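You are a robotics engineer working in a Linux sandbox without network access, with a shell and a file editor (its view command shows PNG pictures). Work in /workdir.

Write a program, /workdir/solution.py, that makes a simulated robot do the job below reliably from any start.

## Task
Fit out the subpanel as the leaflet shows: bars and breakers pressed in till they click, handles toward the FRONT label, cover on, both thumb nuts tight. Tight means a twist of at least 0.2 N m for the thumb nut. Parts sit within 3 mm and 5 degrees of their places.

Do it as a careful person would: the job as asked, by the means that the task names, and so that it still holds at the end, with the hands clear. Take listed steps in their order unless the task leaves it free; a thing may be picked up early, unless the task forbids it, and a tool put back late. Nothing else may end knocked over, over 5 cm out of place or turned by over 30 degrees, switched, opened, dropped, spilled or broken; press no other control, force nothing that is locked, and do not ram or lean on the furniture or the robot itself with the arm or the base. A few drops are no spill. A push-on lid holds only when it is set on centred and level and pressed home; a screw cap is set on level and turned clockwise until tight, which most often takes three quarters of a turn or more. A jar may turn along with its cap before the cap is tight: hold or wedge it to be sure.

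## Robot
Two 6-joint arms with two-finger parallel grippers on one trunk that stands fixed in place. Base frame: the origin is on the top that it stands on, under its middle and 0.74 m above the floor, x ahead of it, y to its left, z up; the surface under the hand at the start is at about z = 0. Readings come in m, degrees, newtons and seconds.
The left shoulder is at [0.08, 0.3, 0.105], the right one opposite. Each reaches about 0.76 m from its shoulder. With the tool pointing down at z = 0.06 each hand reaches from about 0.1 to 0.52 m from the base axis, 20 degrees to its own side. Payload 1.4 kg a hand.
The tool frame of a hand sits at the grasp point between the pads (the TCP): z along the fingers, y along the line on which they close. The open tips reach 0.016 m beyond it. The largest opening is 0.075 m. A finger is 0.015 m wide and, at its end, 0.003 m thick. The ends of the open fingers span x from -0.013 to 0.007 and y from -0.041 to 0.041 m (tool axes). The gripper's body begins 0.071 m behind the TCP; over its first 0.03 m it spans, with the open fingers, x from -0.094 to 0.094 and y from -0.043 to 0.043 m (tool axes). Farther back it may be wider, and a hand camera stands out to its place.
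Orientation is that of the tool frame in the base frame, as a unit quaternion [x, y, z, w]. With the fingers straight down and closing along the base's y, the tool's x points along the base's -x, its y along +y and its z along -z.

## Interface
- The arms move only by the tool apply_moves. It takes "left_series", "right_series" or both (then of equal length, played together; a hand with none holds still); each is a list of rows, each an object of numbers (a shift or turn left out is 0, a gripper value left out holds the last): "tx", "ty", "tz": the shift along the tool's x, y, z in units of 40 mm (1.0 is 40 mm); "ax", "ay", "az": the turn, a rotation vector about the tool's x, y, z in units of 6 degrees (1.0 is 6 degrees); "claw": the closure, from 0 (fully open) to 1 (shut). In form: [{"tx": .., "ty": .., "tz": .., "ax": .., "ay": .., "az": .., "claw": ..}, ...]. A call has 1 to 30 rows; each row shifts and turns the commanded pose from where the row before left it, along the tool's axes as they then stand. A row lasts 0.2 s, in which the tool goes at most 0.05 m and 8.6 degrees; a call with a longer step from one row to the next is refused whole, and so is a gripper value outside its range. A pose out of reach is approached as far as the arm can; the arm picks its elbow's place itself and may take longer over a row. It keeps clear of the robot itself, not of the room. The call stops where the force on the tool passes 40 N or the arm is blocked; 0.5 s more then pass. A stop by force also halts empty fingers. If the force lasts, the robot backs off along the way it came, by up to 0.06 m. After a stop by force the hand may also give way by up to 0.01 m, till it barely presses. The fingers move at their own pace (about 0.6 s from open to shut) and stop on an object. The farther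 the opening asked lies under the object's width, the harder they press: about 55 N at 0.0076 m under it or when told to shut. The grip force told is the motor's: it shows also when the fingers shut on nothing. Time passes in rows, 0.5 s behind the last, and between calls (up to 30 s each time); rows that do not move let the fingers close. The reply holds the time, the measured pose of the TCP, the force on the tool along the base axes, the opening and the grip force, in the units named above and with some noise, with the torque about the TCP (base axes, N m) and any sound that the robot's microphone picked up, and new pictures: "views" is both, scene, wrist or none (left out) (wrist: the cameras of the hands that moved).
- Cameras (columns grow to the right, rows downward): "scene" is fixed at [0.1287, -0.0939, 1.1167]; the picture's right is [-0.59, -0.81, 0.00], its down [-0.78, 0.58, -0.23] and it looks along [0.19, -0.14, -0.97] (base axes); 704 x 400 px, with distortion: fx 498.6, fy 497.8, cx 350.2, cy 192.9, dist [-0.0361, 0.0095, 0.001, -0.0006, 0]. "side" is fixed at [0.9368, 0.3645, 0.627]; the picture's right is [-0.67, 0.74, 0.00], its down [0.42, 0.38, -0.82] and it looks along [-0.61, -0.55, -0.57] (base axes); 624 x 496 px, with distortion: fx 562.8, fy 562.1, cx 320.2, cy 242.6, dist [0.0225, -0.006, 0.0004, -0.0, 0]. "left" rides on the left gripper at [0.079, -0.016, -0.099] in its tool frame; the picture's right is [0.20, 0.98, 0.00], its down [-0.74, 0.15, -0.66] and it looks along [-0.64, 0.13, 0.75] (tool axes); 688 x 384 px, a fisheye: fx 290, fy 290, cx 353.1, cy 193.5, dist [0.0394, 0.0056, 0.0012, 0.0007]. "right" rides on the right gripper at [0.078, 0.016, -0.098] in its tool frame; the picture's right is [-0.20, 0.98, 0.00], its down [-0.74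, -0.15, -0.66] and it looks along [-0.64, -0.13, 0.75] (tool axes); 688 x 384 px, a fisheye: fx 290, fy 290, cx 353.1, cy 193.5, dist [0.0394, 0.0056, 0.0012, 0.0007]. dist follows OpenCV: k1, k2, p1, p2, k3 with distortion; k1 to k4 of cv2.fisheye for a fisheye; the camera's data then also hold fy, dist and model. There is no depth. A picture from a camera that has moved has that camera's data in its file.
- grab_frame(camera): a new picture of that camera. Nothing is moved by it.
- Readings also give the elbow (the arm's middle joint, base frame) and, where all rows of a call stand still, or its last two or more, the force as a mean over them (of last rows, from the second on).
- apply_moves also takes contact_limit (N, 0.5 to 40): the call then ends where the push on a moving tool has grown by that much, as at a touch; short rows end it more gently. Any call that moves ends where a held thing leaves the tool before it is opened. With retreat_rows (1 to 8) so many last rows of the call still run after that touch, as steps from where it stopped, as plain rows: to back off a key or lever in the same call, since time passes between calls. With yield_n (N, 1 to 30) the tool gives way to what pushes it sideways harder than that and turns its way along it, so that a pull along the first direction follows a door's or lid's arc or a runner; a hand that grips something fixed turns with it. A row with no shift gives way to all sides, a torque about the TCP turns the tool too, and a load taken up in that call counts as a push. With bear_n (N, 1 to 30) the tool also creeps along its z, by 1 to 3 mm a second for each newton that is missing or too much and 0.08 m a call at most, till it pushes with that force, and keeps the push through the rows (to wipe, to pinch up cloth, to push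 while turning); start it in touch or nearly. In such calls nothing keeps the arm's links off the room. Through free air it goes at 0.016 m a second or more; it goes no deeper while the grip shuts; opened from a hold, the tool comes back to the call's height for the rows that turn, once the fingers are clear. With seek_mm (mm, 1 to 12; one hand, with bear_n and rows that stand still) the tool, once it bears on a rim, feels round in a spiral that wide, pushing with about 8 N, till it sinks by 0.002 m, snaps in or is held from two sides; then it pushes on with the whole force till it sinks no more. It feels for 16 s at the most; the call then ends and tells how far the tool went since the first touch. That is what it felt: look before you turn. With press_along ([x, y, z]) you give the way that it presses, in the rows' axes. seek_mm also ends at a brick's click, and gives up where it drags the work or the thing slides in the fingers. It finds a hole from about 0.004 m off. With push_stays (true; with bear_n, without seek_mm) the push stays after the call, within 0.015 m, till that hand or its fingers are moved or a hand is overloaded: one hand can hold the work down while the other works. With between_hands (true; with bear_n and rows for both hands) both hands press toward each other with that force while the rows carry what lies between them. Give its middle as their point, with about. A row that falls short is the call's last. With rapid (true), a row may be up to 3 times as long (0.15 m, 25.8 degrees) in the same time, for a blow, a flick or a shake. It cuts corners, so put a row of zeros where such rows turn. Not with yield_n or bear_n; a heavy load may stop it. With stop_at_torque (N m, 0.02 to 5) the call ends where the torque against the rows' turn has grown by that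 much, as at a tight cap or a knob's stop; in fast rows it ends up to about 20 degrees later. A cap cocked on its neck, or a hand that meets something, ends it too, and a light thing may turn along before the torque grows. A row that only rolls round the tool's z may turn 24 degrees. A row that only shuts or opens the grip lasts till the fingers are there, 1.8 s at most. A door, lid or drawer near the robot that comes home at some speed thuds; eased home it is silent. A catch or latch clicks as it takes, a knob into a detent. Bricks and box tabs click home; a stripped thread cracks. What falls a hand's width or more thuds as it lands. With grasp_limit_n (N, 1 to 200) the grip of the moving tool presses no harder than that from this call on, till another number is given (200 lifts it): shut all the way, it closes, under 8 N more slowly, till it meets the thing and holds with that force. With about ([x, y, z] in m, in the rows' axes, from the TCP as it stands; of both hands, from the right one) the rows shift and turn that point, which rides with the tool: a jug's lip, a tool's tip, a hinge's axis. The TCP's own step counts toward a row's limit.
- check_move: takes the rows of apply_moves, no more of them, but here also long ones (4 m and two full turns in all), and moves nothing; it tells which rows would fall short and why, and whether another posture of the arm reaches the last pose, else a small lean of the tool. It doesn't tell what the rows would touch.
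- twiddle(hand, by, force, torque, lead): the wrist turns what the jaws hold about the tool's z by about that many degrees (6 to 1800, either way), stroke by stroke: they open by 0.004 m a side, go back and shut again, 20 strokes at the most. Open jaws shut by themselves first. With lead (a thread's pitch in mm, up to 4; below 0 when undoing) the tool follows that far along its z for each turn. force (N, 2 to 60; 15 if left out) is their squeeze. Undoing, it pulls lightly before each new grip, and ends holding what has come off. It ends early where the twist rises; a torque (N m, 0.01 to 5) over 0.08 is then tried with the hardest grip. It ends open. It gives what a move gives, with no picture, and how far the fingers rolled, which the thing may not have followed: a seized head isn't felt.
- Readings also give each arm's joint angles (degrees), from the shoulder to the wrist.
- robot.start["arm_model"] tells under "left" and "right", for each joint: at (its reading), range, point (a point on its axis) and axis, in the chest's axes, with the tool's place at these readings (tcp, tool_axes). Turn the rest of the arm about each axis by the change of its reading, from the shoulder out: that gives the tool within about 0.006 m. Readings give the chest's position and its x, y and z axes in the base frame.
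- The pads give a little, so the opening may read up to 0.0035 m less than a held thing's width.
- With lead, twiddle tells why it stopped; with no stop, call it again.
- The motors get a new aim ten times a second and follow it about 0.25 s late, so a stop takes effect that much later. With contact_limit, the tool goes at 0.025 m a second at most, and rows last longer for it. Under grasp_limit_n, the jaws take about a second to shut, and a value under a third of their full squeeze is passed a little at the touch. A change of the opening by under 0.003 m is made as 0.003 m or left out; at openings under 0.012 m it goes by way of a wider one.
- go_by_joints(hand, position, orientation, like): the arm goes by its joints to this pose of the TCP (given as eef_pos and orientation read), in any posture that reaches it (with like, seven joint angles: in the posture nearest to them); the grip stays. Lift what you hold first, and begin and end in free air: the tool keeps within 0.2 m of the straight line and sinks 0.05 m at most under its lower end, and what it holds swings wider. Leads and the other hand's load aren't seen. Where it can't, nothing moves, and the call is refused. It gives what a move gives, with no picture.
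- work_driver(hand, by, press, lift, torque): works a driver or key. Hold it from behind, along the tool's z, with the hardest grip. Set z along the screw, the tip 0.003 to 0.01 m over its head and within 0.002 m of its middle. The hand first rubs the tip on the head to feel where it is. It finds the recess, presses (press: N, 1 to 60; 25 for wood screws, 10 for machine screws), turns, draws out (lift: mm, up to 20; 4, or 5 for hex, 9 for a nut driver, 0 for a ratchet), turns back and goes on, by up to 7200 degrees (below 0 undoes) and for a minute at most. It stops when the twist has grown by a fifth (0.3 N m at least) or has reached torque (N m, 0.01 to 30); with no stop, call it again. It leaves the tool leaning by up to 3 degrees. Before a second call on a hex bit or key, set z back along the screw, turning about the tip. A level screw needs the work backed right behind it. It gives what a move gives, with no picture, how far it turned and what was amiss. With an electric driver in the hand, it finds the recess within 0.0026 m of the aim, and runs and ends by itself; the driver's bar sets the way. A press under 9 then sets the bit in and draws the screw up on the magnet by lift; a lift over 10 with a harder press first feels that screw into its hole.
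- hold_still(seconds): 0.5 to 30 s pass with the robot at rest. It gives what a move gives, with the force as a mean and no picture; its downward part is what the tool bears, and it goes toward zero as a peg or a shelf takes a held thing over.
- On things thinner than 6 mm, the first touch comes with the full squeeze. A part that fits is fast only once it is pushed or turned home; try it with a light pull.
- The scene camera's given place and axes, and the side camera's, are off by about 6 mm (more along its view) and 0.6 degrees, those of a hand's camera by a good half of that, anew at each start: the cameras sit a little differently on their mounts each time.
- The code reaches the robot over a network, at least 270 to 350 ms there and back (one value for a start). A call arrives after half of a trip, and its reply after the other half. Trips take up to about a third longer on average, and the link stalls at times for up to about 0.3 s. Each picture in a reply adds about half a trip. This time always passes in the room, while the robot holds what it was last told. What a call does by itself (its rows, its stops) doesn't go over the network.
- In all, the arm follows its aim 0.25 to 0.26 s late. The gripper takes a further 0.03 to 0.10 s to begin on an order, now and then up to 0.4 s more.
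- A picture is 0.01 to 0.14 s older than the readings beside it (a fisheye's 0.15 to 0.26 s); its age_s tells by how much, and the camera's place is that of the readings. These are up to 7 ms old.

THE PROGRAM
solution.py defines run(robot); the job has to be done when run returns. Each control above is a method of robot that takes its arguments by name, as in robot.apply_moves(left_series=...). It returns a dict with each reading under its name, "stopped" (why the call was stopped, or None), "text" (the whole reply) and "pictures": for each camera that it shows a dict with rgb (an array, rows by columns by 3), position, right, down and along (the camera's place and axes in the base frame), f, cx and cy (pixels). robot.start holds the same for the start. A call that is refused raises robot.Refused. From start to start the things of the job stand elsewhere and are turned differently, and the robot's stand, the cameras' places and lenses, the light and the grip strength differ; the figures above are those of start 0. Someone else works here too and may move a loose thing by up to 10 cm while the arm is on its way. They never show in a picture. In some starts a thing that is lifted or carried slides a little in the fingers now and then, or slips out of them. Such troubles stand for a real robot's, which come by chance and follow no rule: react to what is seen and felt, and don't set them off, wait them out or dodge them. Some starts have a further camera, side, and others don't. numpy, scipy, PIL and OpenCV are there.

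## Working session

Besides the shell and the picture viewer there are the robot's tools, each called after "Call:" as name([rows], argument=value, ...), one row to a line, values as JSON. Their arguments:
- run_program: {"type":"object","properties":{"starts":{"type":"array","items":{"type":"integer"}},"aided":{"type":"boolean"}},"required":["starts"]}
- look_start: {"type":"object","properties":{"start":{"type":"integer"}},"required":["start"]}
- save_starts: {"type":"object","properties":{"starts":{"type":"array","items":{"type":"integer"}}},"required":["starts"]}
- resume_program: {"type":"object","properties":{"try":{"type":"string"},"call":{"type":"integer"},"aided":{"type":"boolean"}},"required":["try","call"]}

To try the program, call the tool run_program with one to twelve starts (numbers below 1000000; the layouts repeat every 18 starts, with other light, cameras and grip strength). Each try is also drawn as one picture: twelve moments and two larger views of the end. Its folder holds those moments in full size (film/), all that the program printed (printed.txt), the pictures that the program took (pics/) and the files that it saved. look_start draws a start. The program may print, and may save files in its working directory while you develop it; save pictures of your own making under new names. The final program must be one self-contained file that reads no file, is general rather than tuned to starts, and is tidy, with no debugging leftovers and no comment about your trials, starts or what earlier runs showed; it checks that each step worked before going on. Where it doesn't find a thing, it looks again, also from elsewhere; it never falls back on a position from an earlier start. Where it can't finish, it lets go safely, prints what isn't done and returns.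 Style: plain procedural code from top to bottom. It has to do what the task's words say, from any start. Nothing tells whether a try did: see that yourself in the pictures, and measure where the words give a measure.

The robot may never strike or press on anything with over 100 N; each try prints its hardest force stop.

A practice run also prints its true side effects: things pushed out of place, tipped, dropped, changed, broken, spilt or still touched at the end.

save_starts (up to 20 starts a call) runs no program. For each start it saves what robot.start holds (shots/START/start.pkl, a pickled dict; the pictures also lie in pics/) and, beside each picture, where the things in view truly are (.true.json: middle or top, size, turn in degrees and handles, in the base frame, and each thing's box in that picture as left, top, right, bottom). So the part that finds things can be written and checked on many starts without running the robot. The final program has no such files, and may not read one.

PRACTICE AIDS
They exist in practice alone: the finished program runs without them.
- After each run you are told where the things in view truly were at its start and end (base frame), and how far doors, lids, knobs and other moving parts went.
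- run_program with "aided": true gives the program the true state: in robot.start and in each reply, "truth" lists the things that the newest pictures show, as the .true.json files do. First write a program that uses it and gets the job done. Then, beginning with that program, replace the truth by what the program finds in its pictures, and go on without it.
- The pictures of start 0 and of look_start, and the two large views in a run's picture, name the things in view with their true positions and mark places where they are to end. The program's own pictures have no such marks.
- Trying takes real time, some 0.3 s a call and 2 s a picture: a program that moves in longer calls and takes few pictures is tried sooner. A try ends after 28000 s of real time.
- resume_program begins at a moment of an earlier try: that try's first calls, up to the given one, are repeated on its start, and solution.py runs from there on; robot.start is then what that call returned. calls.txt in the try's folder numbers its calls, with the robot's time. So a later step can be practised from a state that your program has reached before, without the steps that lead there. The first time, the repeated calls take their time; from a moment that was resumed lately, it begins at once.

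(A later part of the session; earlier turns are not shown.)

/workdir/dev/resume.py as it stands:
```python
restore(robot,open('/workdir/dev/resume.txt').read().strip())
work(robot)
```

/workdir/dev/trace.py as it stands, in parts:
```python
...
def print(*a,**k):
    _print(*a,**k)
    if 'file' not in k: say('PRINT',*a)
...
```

```bash
cd /workdir && cat src/80_*.py; cat dev/test10.py dev/trace.py dev/hooks.py dev/quick.py
```

```text
# ---------------------------------------------------------------- picking up and setting down

FULL_GRIP = 200


def confirm(robot, arm, wanted):
    """Look, and make sure that these things are where they are thought to be."""
    for _ in range(2):
        picture, fits = look(robot, arm, wanted)
        strays = [thing for thing, fit in zip(wanted, fits) if not (fit and fit["good"])]
        if not strays:
            return picture
    if not is_held(strays[0]) and not strays[0]["seated"]:
        lose(strays[0])
    raise Setback(f"the {strays[0]['kind']} part is not seen where it should be")


def settle_on(robot, arm, goal):
    """Go down the last stretch to a pose, and make up for it if the arm comes to rest a little off it."""
    glide(robot, arm, goal, 0.006, load=UNLOADED)
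    miss = (where(arm) - goal)[:3, 3]
    if 0.0015 < miss[Z] < 0.007 or 0.003 < norm(miss) < 0.009:
        glide(robot, arm, shift(*-miss * 0.8) @ goal, 0.006, load=UNLOADED)
    if apart(where(arm), goal)[0] > 0.007:
        raise Setback("the fingers did not get round the part")


def close_on(robot, arm, part, grasp):
    """Shut the fingers on a part, which centres it between them, and check by their opening that they have it."""
    send(robot, arm, [], claw=1.0, still=2, grasp_limit_n=FULL_GRIP)
    if not -0.005 < arm["width"] - grasp["width"] < 0.004:
        raise Setback(f"the fingers did not close on the {part['kind']} part as they should")
    twist = to_twist(inv(where(arm) @ PINCH) @ where(part) @ grasp["pose"] @ PINCH)
    pose = PINCH @ from_twist(twist * (1, 0, 1, not is_thin(grasp), 1, 0)) @ inv(grasp["pose"] @ PINCH)
    part["taken from"] = where(part)
    reset_frame(part, arm, pose, about_tcp(pose, 1.5, 0.4, 1.5, 1.5 + abs(np.degrees(twist[3])) / 3, 2, 0.4))
    arm.update(holds=part, grasp=grasp, latched=False)


def open_up(robot, arm, gap, parent=None):
    """Let go; the part then rests on the table, or in its parent."""
    part, arm["holds"] = arm["holds"], None
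    reset_frame(part, parent, inv(where(parent)) @ where(part), spread(1.5, 1.5, 1.5, 1.5, 1.5, 1.5))
    send(robot, arm, [], claw=claw_for(arm["width"] + gap), still=2, grasp_limit_n=FULL_GRIP)


def recognise(picture, camera, part):
    """Make sure, from close by, of a breaker's colour and of the way its handle points."""
    kind, turn = identify(compare(picture, camera, [part]), part["kind"], relative(part, camera)[0])
    if (kind, turn) != (part["kind"], 0):
        pose = where(part) @ spin(Z, turn)
        part.update(kind=kind, shape=SHAPES[kind])
        reset_frame(part, None, pose, on_table(pose, 3, 3))
        raise Setback("a breaker is not of the colour, or not the way round, that it seemed")


def pick(robot, plan):
    """Fetch a part as planned, looking at it from above, from near by and in the fingers."""
    arm, part, grasp = plan["arm"], plan["part"], plan["grasp"]
    part["failures"].append((arm["hand"], grasp["number"]))
    take_turn(robot, arm)
    goal = where(part) @ plan["approach"]
    clear = -headroom(widen(height_map(), 0.012), goal[None], hand_points(arm["hand"], grasp["opening"]))[0] + 0.012
    travel(robot, arm, goal, max(clear, 0.045), claw=claw_for(grasp["opening"]), grasp_limit_n=FULL_GRIP)
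    picture = confirm(robot, arm, [part])
    if part["kind"] in PAINT:
        recognise(picture, cameras[arm["hand"]], part)
    top_side = where(part)[:3, Z] * (1, 1, 0)  # a part that lies is come at from here, clear of its shoulders
    top_side -= goal[:3, Y] * (top_side @ goal[:3, Y])
    for rise in (0.04, 0.018)[int(clear < 0.06):]:
        hover(robot, arm, shift(*0.01 * top_side) @ where(part) @ plan["approach"], rise)
        confirm(robot, arm, [part])
    settle_on(robot, arm, where(part) @ plan["approach"])
    close_on(robot, arm, part, grasp)
    lift(robot, arm, 0.03)
    confirm(robot, arm, [part])
    part["failures"].clear()


def hover(robot, arm, goal, rise):
    """Move the tool straight to so much above a pose."""
    joints = raised(arm, goal, rise)
    if joints is None:
        raise Setback("a pose is out of reach")
    move(robot, arm, joints, 0.012)


def rest_on_table(part):
    """Take it that a part which was let go has settled into the stance nearest to its pose."""
    pose = where(part)
    stance = max(STANCES[part["kind"]], key=lambda s: s[Z, :3] @ pose[Z, :3])
    pose = levelled(pose, stance)
    reset_frame(part, None, pose, on_table(pose, 2, 0.01 if is_round(part["kind"], pose) else 3))


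def set_down(robot, arm, pose):
    """Set the held part on the table in this pose and check that it stays so."""
    part = arm["holds"]
    travel(robot, arm, pose @ inv(part["pose"]), 0.025)
    look(robot, arm, [part])
    glide(robot, arm, shift(z=0.006) @ pose @ inv(part["pose"]), 0.008)
    glide(robot, arm, pose @ inv(part["pose"]), 0.004, load=2.5 * DOWNWARD)
    move(robot, arm, arm["joints"], load=UNLOADED)
    open_up(robot, arm, 0.018)
    rest_on_table(part)
    lift(robot, arm, 0.04)
    confirm(robot, arm, [part])


# ---------------------------------------------------------------- fitting the parts in

def tool_for(arm, pose):
    """The tool's pose, or poses, that give the held part this pose in the enclosure."""
    return where(enclosure()) @ pose @ inv(arm["holds"]["pose"])


def offset_from(part, pose):
    """The twist from a pose in the enclosure to a part, in the enclosure's axes."""
    at = shift(*pose[:3, 3])
    return to_twist(inv(where(enclosure()) @ at) @ where(part) @ inv(pose) @ at)


def line_up(robot, arm, pose, rises, tolerance):
    """Bring the held part down over a pose in the enclosure, looking at both at each of these heights."""
    part = arm["holds"]
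    travel(robot, arm, tool_for(arm, pose), rises[0])
    confirm(robot, arm, [part, enclosure()])
    for higher, rise in zip(rises, rises[1:]):
        for attempt in range(4):
            if attempt:
                glide(robot, arm, tool_for(arm, shift(z=min(higher, rise + 0.012)) @ pose), 0.008)
            goal = tool_for(arm, shift(z=rise) @ pose)
            stopped = glide(robot, arm, goal, 0.005, contact_limit=22)["stopped"]
            if stopped or (where(arm) - goal)[Z, 3] > 0.007 or apart(where(arm), goal)[0] > 0.015:
                raise Setback(f"something is in the way of the {part['kind']} part")
            confirm(robot, arm, [part, enclosure()])
            miss = offset_from(part, shift(z=rise) @ pose)
            if norm(miss[:2]) + part["shape"]["radius"] * abs(miss[5]) / 2 < tolerance * (1 + attempt / 3):
                break


def bear_on(robot, arm, poses, force, point=(0, 0, 0), step=0.005):
    """Take the held part through poses in the enclosure while a point of it pushes with a force along its axes."""
    poses = np.reshape(poses, (-1, 4, 4))
    tools, base = tool_for(arm, poses), where(enclosure())
    force = np.tile(base[:3, :3] @ force, (len(poses), 1))
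    levers = transform(base @ poses, [point])[:, 0] - tools[:, :3, 3]
    return move(robot, arm, joints_for(arm, tools), step, load=np.c_[force, np.cross(levers, force)], still=1)


def press_home(robot, arm, tool, forces):
    """Push down at a pose of the tool, harder and harder, till a click is heard."""
    for force in forces:
        if arm["latched"] or move(robot, arm, joints_for(arm, tool), 0.006, load=force * DOWNWARD, still=1)["stopped"]:
            break
    move(robot, arm, joints_for(arm, tool), 0.008, load=3 * DOWNWARD)


def fit_breaker(robot, arm, goal):
    """Set a breaker on its blade, then press on its shoulders: fingers that still held it could lever it off again."""
    part, pose = arm["holds"], goal["pose"]
    line_up(robot, arm, pose, (0.075, 0.06, 0.02), 0.0014)
    glide(robot, arm, tool_for(arm, pose), 0.004, load=UNLOADED)
    for force in (4, 9, 14):
        bear_on(robot, arm, pose, (0, 0, -force))
        if offset_from(part, pose)[Z] < 0.0025:
            break
    else:
        raise Setback(f"the {part['kind']} breaker does not go onto its blade")
    bear_on(robot, arm, pose, (0, 0, -1))
    flip = 180 * (part["pose"][Y, Y] < 0)
    open_up(robot, arm, 0.008, enclosure())
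    tool = where(enclosure()) @ pose @ shift(z=0.04 + FINGERTIP) @ spin(Z, flip) @ DOWN
    glide(robot, arm, tool, 0.004, load=UNLOADED)
    press_home(robot, arm, tool, (14, 22, 29, 36, 42, 48))


def fit_bar(robot, arm, goal):
    """The pockets leave no play, so one corner goes in first, is slid against their walls, and the rest follows."""
    signs = goal["corner"]
    corner = transform(goal["turn"], BAR_CORNER * signs)
    line_up(robot, arm, tipped(goal, 6, 15, (0.003, 0.002, 0)), (0.04, 0.02, 0.009), 0.0015)
    stages = [([tipped(goal, 6, 15, (0.003, 0.002, 0.003))], (0, 0, 3), corner),
              ([tipped(goal, 6, 15, (0.003, 0.0005, 0.001))], (0, 2.2, 3), corner),
              ([tipped(goal, 6, 15, (0, 0.0005, 0.001))], (2.2, 2.2, 3), corner),
              ([tipped(goal, pitch, 15, (0, 0.0005, 0.001), 0.7) for pitch in (4, 2, 0)], (2.2, 2.2, 3), corner / 2),
              ([tipped(goal, 0, roll) for roll in (15, 10, 5, 0)], (1.1, 2.2, 5), (0, 0, 0))]
    for poses, force, point in stages:
        bear_on(robot, arm, poses, force * (signs - (0, 0, 1)), point)
    press_home(robot, arm, tool_for(arm, goal["pose"]), (10, 16, 24))
    if not arm["latched"]:
        raise Setback(f"the {arm['holds']['kind']} bar did not click in")
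    open_up(robot, arm, 0.009, enclosure())


def fit_cover(robot, arm, goal):
    pose = goal["pose"]
    line_up(robot, arm, pose, (0.05, 0.038, 0.02), 0.0015)
    bear_on(robot, arm, [shift(z=0.01) @ pose, pose], (0, 0, 0))
    bear_on(robot, arm, pose, (0, 0, -6), inv(arm["holds"]["pose"])[:3, 3] * (1, 1, 0))
    move(robot, arm, arm["joints"], load=UNLOADED)
    open_up(robot, arm, 0.013, enclosure())


def joined(shape, part, pose):
    """A shape with a part built into it."""
    return assemble(shape["solids"] + [solid(1000 * transform(pose, s["points"]), s["colour"]) for s in part["solids"]])


def fit_in(robot, arm, goal):
    """Put the held part into its seat, let go, and look whether it sits there."""
    part, seat, pose = arm["holds"], goal["seat"], goal["pose"]
    {"cover": fit_cover, "brass": fit_bar, "silver": fit_bar}.get(seat["kind"], fit_breaker)(robot, arm, goal)
    lift(robot, arm, 0.04)
    look(robot, arm, [part, enclosure()])
    miss = offset_from(part, pose)
    astray = max(norm(miss[:3]) / 0.003, part["shape"]["radius"] * norm(miss[3:]) / 0.004) > 1
    if astray if seat["kind"] == "cover" else not arm["latched"]:
        raise Setback(f"the {part['kind']} part does not sit in its place")
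    SHAPES["enclosure"] = joined(SHAPES["enclosure"], part["shape"], pose)
    seat.update(part=part, done=True)
    part["seated"] = True
    if seat["kind"] != "cover":
        enclosure()["shape"] = SHAPES["enclosure"]
        things[:] = [thing for thing in things if thing is not part]


# ---------------------------------------------------------------- the thumb nuts

NUT_GRASP = GRASPS["nut"][0]
NUT_PERCH = 0.0065
TIGHT = 0.35


def around_stud(arm, seat, height, start, end):
    """Joint readings that roll the tool about a stud, clockwise from above, between two readings of its last joint."""
    axis = where(enclosure()) @ seat["pose"] @ shift(z=height)
    angles = np.arange(360.0, -360, -5)
    joints = joints_for(arm, axis @ spin(Z, angles) @ NUT_GRASP["pose"])
    first = np.nanargmin(np.abs(joints[:72, 5] - start))
    count = np.argmax((joints[first:, 5] > end) | (room_in_joints(joints[first:]) < 1))
    return joints[first:first + max(count, 1)]


def start_nut(robot, arm, goal):
    """Set the held nut on its stud and give it a first turn, so that it can't fall off."""
    nut, seat, pose = arm["holds"], goal["seat"], goal["pose"]
    line_up(robot, arm, pose, (0.045, 0.028, 0.016), 0.001)
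    bear_on(robot, arm, shift(z=NUT_PERCH) @ pose, (0, 0, -5))
    bear_on(robot, arm, shift(z=NUT_PERCH) @ pose @ spin(Z, -np.arange(0.0, 121, 5)), (0, 0, -5), step=0.03)
    bear_on(robot, arm, shift(z=NUT_PERCH + 0.004) @ pose @ spin(Z, -120), (0, 0, 3))
    confirm(robot, arm, [nut, enclosure()])
    miss = offset_from(nut, pose)
    if miss[Z] > NUT_PERCH + 0.002 or norm(miss[:2]) > 0.003:
        raise Setback("the nut did not take on its stud")
    move(robot, arm, arm["joints"], load=UNLOADED)
    open_up(robot, arm, 0.012, enclosure())
    reset_frame(nut, enclosure(), seat["pose"] @ shift(z=miss[Z]), spread(0.3, 0.3, 1, 0.3, 0.3, 0.01))
    nut["seated"], seat["part"] = True, nut


def run_down(robot, arm, seat):
    """Turn a nut down its stud, stroke by stroke, till it resists; the fingers are left on it."""
    nut = seat["part"]
    for _ in range(24):
        height = nut["pose"][Z, 3] - seat["pose"][Z, 3]
        move(robot, arm, around_stud(arm, seat, height, -100, arm["joints"][5])[::-1], 0.03)
        loosen(nut, spread(0.1, 0.1, 0.8, 0.1, 0.1, 0.01))
        confirm(robot, arm, [nut])
        stroke = around_stud(arm, seat, nut["pose"][Z, 3] - seat["pose"][Z, 3], -100, 90)
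        send(robot, arm, [], claw=1.0, still=1, grasp_limit_n=12)
        if move(robot, arm, stroke, 0.03, load=2 * DOWNWARD, stop_at_torque=0.12)["stopped"]:
            return
        send(robot, arm, [], claw=claw_for(0.036), still=2)
    raise Setback("the nut does not run down")


def return_to_nut(robot, seat):
    """Bring the open fingers of the nearer arm round a nut that is on its stud. Returns that arm."""
    nut = seat["part"]
    arm = min(arms.values(), key=lambda a: abs(norm(where(nut)[:2, 3] - shoulder(a["hand"])[:2]) - 0.27))
    take_turn(robot, arm)
    for rise in (0.04, 0.018):
        joints = around_stud(arm, seat, nut["pose"][Z, 3] - seat["pose"][Z, 3], 0, 0)[0]
        travel(robot, arm, tool_at(arm, joints), rise, claw=claw_for(0.04), grasp_limit_n=FULL_GRIP)
        confirm(robot, arm, [nut, enclosure()])
    settle_on(robot, arm, tool_at(arm, around_stud(arm, seat, nut["pose"][Z, 3] - seat["pose"][Z, 3], 0, 0)[0]))
    return arm


def tighten(robot, arm, seat):
    """Run a nut down and twist it on till it stands still under a tight twist."""
    run_down(robot, arm, seat)
    send(robot, arm, [], claw=1.0, still=1, grasp_limit_n=40)
    twist = 0.15
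    for _ in range(12):
        reply = move(robot, arm, arm["joints"], load=np.array([0, 0, 0, 0, 0, -twist]), still=2)
        if reply[arm["hand"] + "_wrist_torque"][Z] > TIGHT:
            seat["done"] = True
            break
        twist += 0.07
    move(robot, arm, arm["joints"], load=UNLOADED)
    send(robot, arm, [], claw=claw_for(0.04), still=2, grasp_limit_n=FULL_GRIP)
    lift(robot, arm, 0.03)


_CAP[0]=2200
def probe(robot,arm,goal,tag,corner,pic=True):
    part=arm['holds'];cam=cameras[arm['hand']];G=goal['seat']['pose'];sg=goal['corner']+(0,0,1)
    def co(T):
        t=to_twist(inv(G)@T@inv(goal['turn']));return np.r_[(transform(inv(G)@T,corner)-BAR_CORNER*goal['corner'])*1000*sg,np.degrees(t[3:])*(-sg[1],sg[0],sg[0]*sg[1])]
    r=send(robot,arm,[],still=1,views='wrist');fit=measure(r['pictures'][arm['hand']],cam,enclosure(),9*slack_of(enclosure()))
    rd=co(inv(where(enclosure()))@where(part));c=co(inv(fit['pose'])@relative(part,cam)[0]) if fit else rd*0
    say('  P',tag,'read',r1(rd),'cam',r1(c),round(fit['support'],2) if fit else None,'F',r[arm['hand']+'_force'])
def trial(robot,arm,goal,P,R,N,grip):
    signs=goal['corner'];corner=transform(goal['turn'],BAR_CORNER*signs);S=signs-(0,0,1)
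    say('TRIAL',arm['holds']['kind'],arm['hand'],signs,P,R,N,grip)
    line_up(robot,arm,tipped(goal,P,R,(.006,.003,0)),(.04,.02,.009),.0015)
    glide(robot,arm,tool_for(arm,tipped(goal,P,R,(.006,.003,.001))),.004,load=UNLOADED);probe(robot,arm,goal,'down',corner)
    if grip<200: send(robot,arm,[],claw=1.0,still=2,grasp_limit_n=grip)
    bear_on(robot,arm,tipped(goal,P,R,(.006,.003,.002)),S*(0,0,N),corner);probe(robot,arm,goal,'N',corner)
    bear_on(robot,arm,tipped(goal,P,R,(.006,.001,.001)),S*(0,1.5,N),corner);probe(robot,arm,goal,'y',corner)
    for f in (1,2,3,4,5):
        bear_on(robot,arm,tipped(goal,P,R,(0,.001,.001)),S*(f,1.5,N),corner);probe(robot,arm,goal,f'x{f}',corner)
    part=arm['holds'];look(robot,arm,[enclosure()])
    bear_on(robot,arm,[tipped(goal,p,R,(0,.001,.001)) for p in (P*2/3,P/3,0)],S*(2,1.5,N),corner/2);probe(robot,arm,goal,'pitch',corner)
    bear_on(robot,arm,[tipped(goal,0,r) for r in (R,R*2/3,R/3,0)],S*(1,1.5,N+1));probe(robot,arm,goal,'roll',corner)
    bear_on(robot,arm,goal['pose'],S*(0,0,N+1));probe(robot,arm,goal,'flat',corner)
    return corner
def fit_bar(robot,arm,goal):
    for k,(P,R,N,grip) in enumerate([(8,20,2,200),(8,20,4,200),(8,20,3,12),(8,20,3,200)]):
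        g=goal
        if k%2:
            g=dict(goal,corner=goal['corner']*(-1,1,1))
            if not np.isfinite(seat_costs(arm,grasp_in_use(arm),[g],obstacles(arm['holds']))[0]): g=goal
        corner=trial(robot,arm,g,P,R,N,grip)
        if arm['latched'] or k==3: break
        send(robot,arm,[],claw=1.0,still=2,grasp_limit_n=200);move(robot,arm,arm['joints'],load=UNLOADED);lift(robot,arm,.04);look(robot,arm,[arm['holds']])
    send(robot,arm,[],claw=1.0,still=2,grasp_limit_n=200)
    press_home(robot, arm, tool_for(arm, goal["pose"]), (10, 16, 24));probe(robot,arm,g,'final',corner)
    if not arm["latched"]: raise Setback("bar did not click in")
    open_up(robot, arm, 0.009, enclosure())
_ph=press_home
def press_home(robot,arm,tool,forces):
    for force in forces:
        if arm['latched']: break
        r=move(robot, arm, joints_for(arm, tool), 0.006, load=force * DOWNWARD, still=1);say('  press',force,r[arm['hand']+'_force'],r1(mm(inv(tool)@where(arm))))
        if r['stopped']: break
    move(robot, arm, joints_for(arm, tool), 0.008, load=3 * DOWNWARD)
wrap('realign',lambda r,a:say('  realign',a['sag'].round(1)),lambda o,r,a:say('  ->',a['sag'].round(1),a['adrift']))
import traceback as _tb, glob as _gl
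_T0=_tm.time();_LAST={};_CAP=[2400]
def say(*a):
    with open('trace.txt','a') as o: print(f'[{_N[0]}]',*a,file=o)
def checkpoint(name):
    r=dict(room,fixed=room['fixed'].astype(np.float16))
    import gzip;_pk.dump((belief,arms,cameras,things,r,seats,SHAPES['enclosure']),gzip.open(f'cp_{_N[0]}.pkl','wb',1))
def restore(robot,f):
    import gzip;b,a,c,t,r,s,sh=_pk.load(gzip.open(f,'rb'));seats[:]=s;SHAPES['enclosure']=sh;belief.update(b);arms.update(a);cameras.update(c);things[:]=t;room.update(r);room['fixed']=room['fixed'].astype(np.float32);[a.setdefault('latched',False) for a in arms.values()]
    if robot is not None and 'left_eef_pos' in robot.start: take_readings(robot.start)
def stance_of(k,T): return int(np.argmax([st[2,:3]@T[2,:3] for st in STANCES[k]]))
def xy(T): return (T[:2,3]*1000).round().astype(int)
def r1(v): return np.round(v,1).tolist()
def wrap(name,before=None,after=None):
    f=globals()[name]
    def g(*a,**k):
        if before: before(*a,**k)
        r=f(*a,**k)
        if after: after(r,*a,**k)
        return r
    globals()[name]=g
def _plan(robot,p):
    checkpoint('');part=p['part'];g=p['grasp']
    say(f"== {part['kind']} st{stance_of(part['kind'],where(part))} {xy(where(part))} {p['arm']['hand']} g{g['number']}/{apart(p['approach'],g['pose'])[1]:.0f} cost {p['cost']:.1f} real {_tm.time()-_T0:.0f} cpu {_tm.process_time():.0f} t {_LAST.get('t',0):.0f}")
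wrap('pick',_plan)
wrap('survey',lambda r:(checkpoint(''),say('== survey',missing_kinds())),lambda o,r:say('surveyed, missing',missing_kinds(),f"real {_tm.time()-_T0:.0f}"))
wrap('adopt',None,lambda t,view,f:say('found',f['kind'],t['kind'],stance_of(f['kind'],f['stance']),stance_of(t['kind'],where(t)),xy(where(t)@shift(*t['shape']['middle'])),f"su {f['support']:.2f} sc {f['score']:.2f}"))
wrap('choose_goal',None,lambda g,a:(checkpoint(''),say(' goal',[s is g['seat'] for s in seats].index(True) if g['seat'] else f"table st{stance_of(a['holds']['kind'],g['pose'])} {xy(g['pose'])}",'in hand',r1(mm(a['holds']['pose']@a['grasp']['pose'])))))
wrap('look',None,lambda r,robot,arm,wanted=():wanted and say('  look',' '.join(f"{t['kind'][:3]} {f['support']:.2f}/{f['surprise']:.1f}/{f['count']:.0f}{'' if f['good'] else ' BAD'}" if f else t['kind'][:3]+' NONE' for t,f in zip(wanted,r[1]))))
wrap('offset_from',None,lambda r,*a:say('  off',r1(np.r_[r[:3]*1000,np.degrees(r[3:])])))
wrap('close_on',lambda robot,arm,part,grasp,*a:say('  down',r1(mm(inv(where(part)@grasp['pose'])@where(arm)))),lambda r,robot,arm,*a:say('  width',arm['width']))
wrap('bear_on',None,lambda r,robot,arm,poses,force,*a,**k:say('  bear',r1(force),'F',r.get(arm['hand']+'_force'),'off',r1(mm(inv(where(enclosure())@np.reshape(poses,(-1,4,4))[-1])@where(arm['holds'])))))
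wrap('lose',lambda t:say('LOST',t['kind'],(where(t)[:3,3]*1000).round()))
wrap('draw_back',lambda r:(checkpoint(''),say('== draw back')))
wrap('inspect',lambda r,p,roll:say('  inspect',(p*1000).round(),roll))
wrap('tighten',lambda *a:(checkpoint(''),say('== tighten')))
_take=take_readings
def take_readings(r):
    _take(r);_LAST['t']=r['t']
    for l in r.get('text','').splitlines():
        if (l.split(':')[0] not in r or 'out of reach' in l or l.startswith('heard') or l.startswith('stopped')) and not l.startswith('chest') and 'joints allow' not in l and l.strip(): say('  >>',l[:170])
    if _tm.time()-_T0>_CAP[0]: raise SystemExit
_print=print
def print(*a,**k):
    _print(*a,**k)
    if 'file' not in k: say('PRINT',*a)
_run=run
def run(robot):
    robot=_Spy(robot)
    try:
        if robot.start.get('t',1)>0:
            exec(open('/workdir/dev/resume.py').read(),globals(),dict(robot=robot))
        else: _run(robot)
    except SystemExit: say('CAP')
    except Exception:
        say(_tb.format_exc());raise
    finally: checkpoint('');say(f"END real {_tm.time()-_T0:.0f} cpu {_tm.process_time():.0f} t {_LAST.get('t',0):.0f}")

# ================= development hooks =================
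import pickle as _pk, time as _tm
np.set_printoptions(precision=2,suppress=True,linewidth=200)
_LOG=[];_N=[0];_FITS=[]
def mm(T): t=to_twist(T);return np.r_[t[:3]*1000,np.degrees(t[3:])].round(2)
def kind_of(t):
    n=t['name']
    return n.split()[0] if 'breaker' in n or 'bar' in n else 'enclosure' if 'enclosure' in n else 'cover' if 'cover' in n else 'nut' if 'nut' in n else None
def tpose(t,flip=0):
    R=spin(Z,t['yaw'])
    if t['tilt']>45: R=R@(spin(X,90 if flip else -90) if 'bar' in t['name'] else spin(Y,90 if flip else -90))
    return shift(*t['centre'])@R@shift(z=-t['size'][2]/2)
class _Spy:
    def __init__(s,robot): s._r=robot;s.start=robot.start;s.Refused=robot.Refused;_pk.dump(('start',{a:b for a,b in robot.start.items() if a!='pictures'}),open('log.pkl','ab'))
    def __getattr__(s,name):
        f=getattr(s._r,name)
        def g(**k):
            r=f(**k);_N[0]+=1
            for c,p in r.get('pictures',{}).items(): p['call']=_N[0];p['name']=c
            with open('log.pkl','ab') as o: _pk.dump(('call',_N[0],name,k,dict({a:b for a,b in r.items() if a!='pictures'},cams=list(r.get('pictures',{})))),o)
            return r
        return g
_sight=sight
def sight(picture,camera,frame,*a,**k):
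    fit=_sight(picture,camera,frame,*a,**k)
    if fit:
        with open('log.pkl','ab') as o: _pk.dump(('fit',picture.get('call',0),picture.get('name'),frame.get('kind','hand'),dict(fit,edges=dict(points=fit['edges']['points'].astype(np.float32)))),o)
    return fit
# aided: one survey pass, the rest from the truth
_TRUTH={}
_take0=take_readings
_overview=overview
def truth_now(robot):
    return robot.grab_frame(camera='scene').get('truth') or []
def survey(robot):
    checkpoint('');say('== survey',missing_kinds())
    for part in loose_parts():
        part["lost"] = not is_held(part) and not any(s["kind"] == part["kind"] and not s["part"] for s in seats)
    view = overview(robot)
    if enclosure() and not room["calibrated"]:
        calibrate(robot);room["calibrated"] = True
    for a in arms.values(): park(robot,a)
    T=truth_now(robot);E=where(enclosure())
    todo=[t for t in T if kind_of(t) in missing_kinds() and np.any(np.abs(transform(inv(E),t['centre'])[:2])>(.17,.086))]
    for t in sorted(todo,key=lambda t:t['centre'][1]):
        known=lambda:any(norm(transform(where(p),p['shape']['middle'])[:2]-t['centre'][:2])<.025 for p in loose_parts())
        for roll in (0,60):
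            if not known(): inspect(robot,np.array(t['centre'][:2]),roll)
        if not known():
            k=kind_of(t);say('FROM TRUTH',k,t['centre'],t['tilt']);pose=tpose(t)
            th=new_frame(None,pose,on_table(pose,4,2),kind=k,shape=SHAPES[k],lost=False,seated=False,failures=[]);things.append(th);room['ground'].append(pose[:2,3])
    view=overview(robot);room['surveyed']=True;say('surveyed, missing',missing_kinds(),f"real {_tm.time()-_T0:.0f}")
```

```bash
cd /workdir && cat exp/bars2.py | head -30; OMP_NUM_THREADS=1 python exp/bars2.py 24:18 2>&1 | head -70; cat dev/resume.py dev/rp.py dev/tv.py; cat dev/resume.txt; ls runs | tail -8; df -h . | tail -1
```

```text
import re,glob,sys,ast
for d in [d for r in sys.argv[1:] for d in sorted(glob.glob('/workdir/runs/%03d_start%s'%(int(r.split(':')[0]),(r+':*').split(':')[1])))]:
    print(d[-10:],end='')
    for l in open(d+'/trace.txt').read().splitlines():
        if 'TRIAL' in l: print('\n'+re.sub(r'TRIAL|\. *| +',' ',l).replace('  ',' '),end=': ')
        elif x:=re.search(r'P (\w+) read (\[.*?\]) cam (\[.*?\])',l):
            r,c=ast.literal_eval(x[2]),ast.literal_eval(x[3])
            if x[1] in('down','N','y','pitch','roll','flat','final'): print(f'{x[1]} {c[0]:.0f},{c[1]:.1f},{c[2]:.1f}'+(f'/{c[4]:.0f}' if x[1] in ('pitch','flat','final') else ''),end=' ')
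            else: print(f'{c[0]:.1f}({r[0]-c[0]:.0f})',end=' ')
        elif 'heard' in l: print(l.split('heard: ')[1].upper(),end=' ')
        elif '== green' in l or '== red' in l or '== blue' in l: break
    print()
24_start18
[54]  brass right [-1 1 0 ] 8 20 2 200: down -6,-2.9,3.2 N -6,-2.9,3.2 y -6,-0.7,1.1 -5.6(1) -5.6(1) -5.6(1) -5.5(1) -5.6(2) pitch -1,-0.7,1.3/1 roll -1,-0.4,3.0 flat -1,-0.2,2.7/-0 
[90]  brass right [1 1 0 ] 8 20 4 200: down -6,-2.6,3.5 N -6,-2.5,3.4 y -6,-1.0,1.9 -6.2(1) -6.2(1) -6.0(1) -5.8(2) -5.4(2) pitch -2,-0.3,3.7/2 roll -2,0.1,3.8 flat -2,0.0,3.8/2 
[123]  brass right [-1 1 0 ] 8 20 3 12: down -5,-1.6,2.5 N -6,-1.7,1.3 y -6,-1.1,-0.2 -6.1(2) -6.1(2) -1.3(2) -1.3(2) -1.3(2) pitch -1,-1.0,1.1/1 roll -0,-0.2,2.4 flat -0,-0.5,2.3/-0 
[157]  brass right [1 1 0 ] 8 20 3 200: down -7,-2.7,3.2 N -6,-2.7,3.3 y -6,-1.1,2.1 -6.4(1) -6.6(1) -6.3(1) -5.8(1) -5.8(2) pitch -4,-0.3,4.2/2 roll -4,-0.6,4.9 flat -4,-0.8,4.9/2 final -4,-1.0,4.2/2 
[198]  brass right [-1 1 0 ] 8 20 2 200: down -5,-1.9,3.3 N -6,-1.8,3.3 y -6,-0.6,1.9 -5.9(1) -6.0(1) -5.9(1) -5.9(2) -5.9(2) pitch -0,-0.6,2.0/1 roll -1,0.0,3.4 flat -1,-0.2,3.1/-0 
[234]  brass right [1 1 0 ] 8 20 4 200: down -7,-4.7,4.4 N -7,-4.2,3.5 y -6,-1.1,1.9 -6.6(1) -6.5(1) -6.7(2) -6.5(1) -6.6(2) pitch -4,-0.5,4.1/2 roll -4,-0.8,5.0 flat -4,-1.1,5.0/1 
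[270]  brass right [-1 1 0 ] 8 20 3 12: down -6,-1.9,3.4 N -6,-1.8,3.2 y -6,-0.5,0.8 -6.1(2) -6.1(2) -6.1(2) -6.1(2) -5.1(2) pitch -0,-0.9,1.5/1 roll -0,-0.1,3.3 flat -0,-0.2,3.0/-0 
[304]  brass right [1 1 0 ] 8 20 3 200: down -6,-2.8,3.1 N -6,-2.7,3.1 y -7,-0.8,0.8 -6.4(0) -6.2(1) -6.1(0) -6.4(1) -6.3(1) pitch -4,-0.7,4.2/2 roll -3,-0.7,4.7 flat -3,-1.1,4.6/2 final -3,-1.1,4.0/2 
[342]  brass right [-1 1 0 ] 8 20 2 200: down -6,-2.8,3.6 N -6,-2.2,3.4 y -5,-0.7,1.9 -5.4(1) -5.4(1) -3.0(1) -3.0(1) -2.9(1) pitch -0,-0.6,2.1/1 roll -0,-0.3,3.0 flat -0,-0.3,2.7/-0 
[378]  brass right [1 1 0 ] 8 20 4 200: down -6,-3.0,3.2 N -6,-2.3,2.9 y -6,-1.2,1.5 -5.8(1) -6.1(1) -5.8(1) -5.8(1) -5.7(1) pitch -5,0.0,3.0/2 roll -5,-0.5,4.2 flat -5,-0.7,4.2/2 
[417]  brass right [-1 1 0 ] 8 20 3 12: down -6,-3.0,3.7 N -7,-3.1,3.0 y -7,-0.6,0.6 -7.1(2) -7.1(2) -7.0(2) -7.0(2) -7.0(2) pitch -4,-0.7,2.2/2 roll 0,-0.0,2.8 flat 0,-0.0,2.7/-1 
[451]  brass right [1 1 0 ] 8 20 3 200: down -7,-4.6,4.1 N -7,-4.6,4.0 y -7,-1.2,1.9 -7.0(1) -6.9(2) -6.0(1) -5.9(1) -5.5(1) pitch -2,-0.6,3.8/2 roll -2,-0.6,4.1 flat -2,-0.8,4.0/2 final -2,-0.7,3.4/2 
[508]  silver right [ 1 -1 0 ] 8 20 2 200: down -6,-2.8,3.0 N -6,-2.9,3.0 y -5,-0.8,1.3 -5.2(2) -5.3(3) -5.2(3) -5.2(3) -5.1(3) pitch 1,-0.5,1.7/0 roll 1,0.2,1.2 flat 1,-0.0,1.0/-0 
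[544]  silver right [-1 -1 0 ] 8 20 4 200: down -6,-2.9,0.6 N -6,-2.8,0.5 y -6,-1.4,-0.9 -5.6(1) -5.5(1) -5.3(1) -4.7(1) -4.4(2) pitch -3,-1.1,0.1/2 roll -1,0.4,1.5 flat -1,0.4,1.8/1 
[577]  silver right [ 1 -1 0 ] 8 20 3 12: down -6,-3.3,1.0 N -7,-3.1,0.6 y -8,-1.5,-1.2 -4.6(2) -1.0(1) -0.5(2) -0.4(2) -0.5(2) pitch 0,-1.4,-0.9/1 roll 1,-0.0,0.7 flat 0,0.0,0.8/-0 
[611]  silver right [-1 -1 0 ] 8 20 3 200: down -7,-4.0,1.5 N -6,-3.4,1.3 y -6,-1.1,-0.4 -5.5(0) -5.4(1) -5.1(1) -4.9(1) -4.7(1) pitch 0,-1.1,-0.3/0 roll 0,0.7,0.7 flat 0,0.4,0.7/0 SNAP final -0,0.3,-0.5/0 
[658]  brass right [1 1 0 ] 8 20 2 200: down -7,-2.2,3.5 N -7,-2.2,3.4 y -7,-1.6,3.2 -4.4(1) -4.4(1) -4.3(1) -4.3(1) 0.7(2) pitch 1,-0.8,1.7/-0 roll 1,0.1,2.0 flat 0,0.0,2.0/-0 
[697]  brass right [-1 1 0 ] 8 20 4 200: down -6,-2.7,2.2 N -6,-2.7,2.2 y -5,-0.9,0.3 -5.3(2) -5.2(2) -5.1(2) -4.8(2) -4.5(2) pitch -3,0.0,3.1/2 roll -2,0.6,3.9 flat -2,0.3,2.6/1 
[733]  brass right [1 1 0 ] 8 20 3 12: down -7,-1.5,3.9 N -8,-0.9,1.6 y -7,-0.8,1.4 -7.1(1) -3.8(-0) -3.8(1) -3.7(1) -3.7(1) pitch -2,-0.4,3.6/1 roll -1,-0.2,3.5 flat -1,-0.2,4.1/0 
[770]  brass right [-1 1 0 ] 8 20 3 200: down -6,-3.3,2.8 N -6,-3.3,2.8 y -5,-1.0,0.8 -5.1(1) -5.0(2) -4.8(2) -4.5(2) -4.3(2) pitch -2,0.1,4.0/2 roll -2,0.3,5.6 flat -2,-0.5,4.5/1 SNAP final -0,-0.1,1.0/-0 
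restore(robot,open('/workdir/dev/resume.txt').read().strip())
work(robot)
exec(open('/workdir/dev/lg.py').read().split("if __name__")[0])
import gzip
def restore(f):
    b,a,c,t,r,s,sh=pickle.load(gzip.open(f,'rb'));seats[:]=s;SHAPES['enclosure']=sh;belief.update(b);arms.update(a);cameras.update(c);things[:]=t;room.update(r);room['fixed']=room['fixed'].astype(np.float32)
class Run:
    def __init__(s,spec,upto=1e9): s.d=rundir(*spec.split(':'));s.L=readlog(s.d,upto);s.M=picmap(s.d,s.L);s.C={e[1]:e for e in s.L if e[0]=='call'}
    def goto(s,cp): restore(f'{s.d}/cp_{cp}.pkl');s.n=cp
    def upto(s,n):
        for k in range(s.n+1,n+1):
            if 'left_eef_pos' in s.C[k][4]: take_readings(s.C[k][4])
        s.n=n
        return next((load(f) for f in s.M.get(n,{}).values()),None)
def near(kind,xy=(0,0)): return min((t for t in things if t['kind']==kind),key=lambda t:norm(where(t)[:2,3]-xy))
def sig(f): return (np.sqrt(np.diag(f))*np.r_[[1000]*3,[57.3]*3]).round(2)
import sys,glob,re
a=sys.argv[1].split(':')
for d in sorted(glob.glob(f'/workdir/runs/{int(a[0]):03d}_start{a[1] if len(a)>1 else "*"}')):
    L=open(d+'/trace.txt').read().splitlines()
    if len(sys.argv)>2:
        for r in sys.argv[2].split(','):
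            lo,hi=map(int,r.split('-'))
            for l in L:
                m=re.match(r'\[(\d+)\]',l)
                if m and lo<=int(m[1])<=hi and not (len(sys.argv)>3 and re.search(sys.argv[3],l)): print(re.sub(r' +',' ',l.replace(', ',' ').replace('-0.0','0').replace('.0 ',' '))[:150])
        continue
    out=[d.split('/')[-1]]
    for l in L:
        m=re.match(r'\[(\d+)\] +(.*)',l)
        if not m: out.append('\n'+l[:150]);continue
        n,t=m[1],m[2]
        if x:=re.match(r'== (\w+) st(\d) \[ *(-?\d+) +(-?\d+)\] (\w)\w+ g(\S+) cost (\S+)',t): out.append(f"|{n} {x[1][:2]}{x[2]}{x[5].upper()}{'/'+x[6].split('/')[1] if not x[6].endswith('/0') else ''}")
        elif x:=re.match(r'goal (table st)?(\d+)',t): out.append(('>t' if x[1] else '>')+x[2])
        elif t.startswith('PRINT'): out.append(f"!{n}:"+t[6:].replace('Setback: ','').replace('the ','').replace(' part','').replace(' where it should be','')[:34])
        elif t.startswith('== survey'): out.append(f'|{n} SURVEY')
        elif t.startswith('surveyed'): out.append(f"{n}:"+re.sub(r"[\[\]',]|surveyed|missing",'',t).strip())
        elif t.startswith('== tighten'): out.append(f'{n}:tighten')
        elif 'heard' in t and 'snap' not in t: out.append(f'{n}:'+t[10:])
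        elif t.startswith(('END','CAP','LOST')): out.append(t[:40])
    print(' '.join(out)+'\n')
023_start23
023_start24
024_start18
024_start21
024_start23
024_start24
024_start25
024_start27
/dev/vda        252G  2.9G   79G   4% /cat: dev/resume.txt: No such file or directory
```

```bash
cd /workdir && python dev/tv.py 24:27 824-930 | head -120; cat dev/lg.py; ls runs/024_start27/ | head -50 | tr '\n' ' '
```

```text
[824] look blu 0.80/0.6/527 enc 0.69/0.7/3149
[824] off [0.3 0.1 0.1 0.2 0.2 -0.8]
[824] == cover st0 [428 -51] right g2/0 cost 0.1 real 1959 cpu 204 t 1867
[826] look cov 0.74/1.4/998
[828] look cov 0.67/0.9/1072
[829] down [2.4 -0.7 0.2 -0.3 0.2 0.5]
[830] width 0.0118
[832] look cov 0.42/1.9/970 BAD
[833] look cov 0.34/1.9/967 BAD
[833] PRINT Setback: the cover part is not seen where it should be
[833] == draw back
[836] look cov 0.34/0.8/982 BAD
[836] goal 13 in hand [-2.2 0 -0.2 0 -0.2 0.0]
[838] look cov 0.63/3.2/901 enc 0.88/1.4/2984
[840] look cov 0.63/1.9/913 enc 0.86/1.3/2938
[840] off [0.1 -1.1 0.6 -0.5 0.5 -0.1]
[842] look cov 0.63/1.0/935 enc 0.85/0.6/3310
[842] off [-1 -1 0.9 0.2 0.2 -0.1]
[843] bear [0 0 0] F [-0.1 1.9 6.2] off [-0.6 0.1 11.5 -1 -0.2 -0.1]
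[844] bear [0 0 -6] F [-1.7 1.8 12.5] off [-0.6 0.2 10.4 -1 -0.2 0]
[848] look cov 0.62/1.0/1006 enc 0.84/0.4/2860
[848] off [1 -0.8 11.6 0.2 0.7 0.3]
[848] PRINT Setback: the cover part does not sit in its place
[848] == draw back
[851] == cover st0 [199 -36] left g3/0 cost 0.5 real 2020 cpu 210 t 1921
[856] look cov 0.82/2.5/974
[858] look cov 0.83/1.8/1046
[859] down [0.3 -0.5 -0.1 -0.2 0.3 0.1]
[860] width 0.0118
[862] look cov 0.74/1.0/922
[862] goal 13 in hand [-1 0.3 -0.3 -0.3 -0.3 -0.2]
[864] look cov 0.75/0.4/915 enc 0.91/2.3/3092
[866] look cov 0.76/0.2/917 enc 0.91/1.1/3030
[866] off [-0.4 -2.8 -1 -0.9 0.1 -0.1]
[869] look cov 0.75/0.3/924 enc 0.91/0.4/2878
[869] off [-2.6 0.1 -0.7 -0.1 0.4 0.3]
[872] look cov 0.74/0.4/924 enc 0.91/0.7/2890
[872] off [-2.8 -0.1 -1.9 -0.1 0.5 0.2]
[875] look cov 0.77/0.4/925 enc 0.91/0.3/2887
[875] off [-1.9 -0.3 -0.4 0 0.4 0.3]
[877] look cov 0.71/0.5/950 enc 0.89/1.4/3166
[877] off [-0.5 0 -1.5 0.2 0.1 -0.2]
[878] bear [0 0 0] F [-1.8 -2.6 5.2] off [-0.5 -1 11 -0.7 0.2 -0.1]
[879] bear [0 0 -6] F [-2.6 -0.7 6.4] off [-0.5 -0.5 9.1 -1.2 0.3 -0.3]
[883] look cov 0.49/3.3/955 enc 0.93/1.1/2756
[883] off [-1.4 1.2 7.2 2.1 1.7 -0.4]
[883] PRINT Setback: the cover part does not sit in its place
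[883] == draw back
[886] == cover st0 [201 -34] left g1/0 cost 0.7 real 2103 cpu 216 t 1997
[888] look cov 0.80/5.4/778
[890] look cov 0.70/3.0/838
[891] down [-1.1 -0.2 -0.1 0.3 -0.2 -0.4]
[892] width 0.0117
[894] look cov 0.83/1.4/1186
[894] goal 13 in hand [0.8 0 2 0.2 -0.7 0.1]
[896] look cov 0.81/0.7/1017 enc 0.88/0.9/3007
[898] look cov 0.84/0.5/996 enc 0.79/1.3/3192
[898] off [-2.6 0 -5.7 -0.5 1.1 0.2]
[901] look cov 0.74/0.8/993 enc 0.84/0.8/2990
[901] off [-1.3 0 0.9 -0.2 0.4 0.3]
[903] look cov 0.85/0.8/1185 enc 0.86/0.6/3121
[903] off [-1.2 -0.4 -0.3 0 0 0.2]
[906] look cov 0.84/0.7/1194 enc 0.86/0.7/3278
[906] off [-1.8 -0.5 -3.5 -0.3 0.5 -0.2]
[909] look cov 0.82/0.8/1190 enc 0.86/1.1/3179
[909] off [-0.6 -0.6 -3.5 -0.3 0.6 0.3]
[910] bear [0 0 0] F [1.1 -2.1 -2.7] off [-0.1 -0.2 0.2 0.1 -0.3 0.0]
[911] bear [0 0 -6] F [2.8 -3 1.2] off [0.1 1.4 -2 0.3 0 -0.1]
[915] look cov 0.85/1.5/626 enc 0.83/2.1/3176
[915] off [-0.1 -1 -2.1 -1 0 -0.5]
[915] == nut st0 [528 249] left g40/0 cost 0.1 real 2168 cpu 224 t 2051
[917] look nut 0.93/3.9/173
[919] look nut 0.95/1.8/152
[920] PRINT Setback: the fingers did not get round the part
[920] == draw back
[923] == nut st0 [527 249] left g60/0 cost 0.4 real 2182 cpu 224 t 2071
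[925] look nut 0.96/1.0/168
[927] look nut 0.94/1.7/185
[928] down [-0.6 -1.1 -1.1 0.2 0 -0.1]
[929] width 0.0241
exec(open('/workdir/dev/lib.py').read())
def rundir(n,s=None): return sorted(glob.glob(f'/workdir/runs/{int(n):03d}_start{"*" if s is None else s}'))[0]
def readlog(d,upto=1e9):
    L=[]
    with open(d+'/log.pkl','rb') as f:
        while True:
            try: L.append(pickle.load(f))
            except Exception: return L
            if L[-1][0]=='call' and L[-1][1]>upto: return L
def picmap(d,L):
    F=sorted(glob.glob(d+'/pics/*.png'),key=lambda f:int(os.path.basename(f).split('_')[0]));M={0:{}};Q={}
    for f in F:
        n,cam=os.path.basename(f)[:-4].split('_')[:2]
        if int(n)==0: M[0][cam]=f
        else: Q.setdefault(cam,[]).append(f)
    for e in L:
        if e[0]=='call':
            for cam in e[4].get('cams',[]):
                if Q.get(cam): M.setdefault(e[1],{})[cam]=Q[cam].pop(0)
    return M
def view(specs,cols=2,z=1.1,box=None,out='v/m1.png',plain=False,on=None,r=70):
    """specs: list of (dir, calls); on='bra' crops round that kind's fit."""
    ims=[];lab=[]
    for d,calls in specs:
        L=readlog(d,max(calls));M=picmap(d,L)
        for c in calls:
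            for cam,f in M.get(c,{}).items():
                E=[e for e in L if e[0]=='fit' and e[1]==c and e[2]==cam];p=load(f);b=box
                if on:
                    e=[e for e in E if e[3].startswith(on)];e=min(e,key=lambda e:norm(e[4]['pose'][:3,3])) if e else None
                    m=project(p,transform(e[4]['pose'],e[4]['edges']['points'].mean(0))) if e else np.array([344,200]);m=np.clip(m,(r*1.3,r),(688-r*1.3,384-r));b=(m[0]-r*1.3,m[1]-r,m[0]+r*1.3,m[1]+r)
                for pl in ((True,False) if plain=='both' else (plain,)):
                    ims.append(draw(p,[] if pl else [e[4] for e in E],z,b));lab.append(f'{c} {cam[0]} '+' '.join(f"{e[3][:2]}{e[4]['support']:.2f}" for e in E))
    mont(ims,cols,1,out,lab)
if __name__=='__main__' and sys.argv[0].endswith('lg.py'):
    A=sys.argv[1:];specs=[]
    while A and '=' not in A[0]: specs.append((rundir(*A[0].split(':')),[int(x) for x in A[1].split(',')]));A=A[2:]
    view(specs,**eval('dict('+' '.join(A)+')'))
calls.txt cp_0.pkl cp_208.pkl cp_219.pkl cp_368.pkl cp_376.pkl cp_391.pkl cp_399.pkl cp_417.pkl cp_429.pkl cp_44.pkl cp_452.pkl cp_460.pkl cp_479.pkl cp_491.pkl cp_519.pkl cp_530.pkl cp_54.pkl cp_553.pkl cp_561.pkl cp_570.pkl cp_578.pkl cp_599.pkl cp_610.pkl cp_618.pkl cp_629.pkl cp_653.pkl cp_661.pkl cp_669.pkl cp_680.pkl cp_695.pkl cp_704.pkl cp_713.pkl cp_722.pkl cp_730.pkl cp_738.pkl cp_761.pkl cp_772.pkl cp_780.pkl cp_788.pkl cp_796.pkl cp_806.pkl cp_824.pkl cp_833.pkl cp_836.pkl cp_848.pkl cp_851.pkl cp_862.pkl cp_883.pkl cp_886.pkl 
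```

```bash
cd /workdir && OMP_NUM_THREADS=1 python dev/lg.py 24:27 833,842,877,909 "z=1.15,cols=2" && python -c "
from PIL import Image;print(Image.open('v/m1.png').size)"
```

```text
(1582, 884)
```

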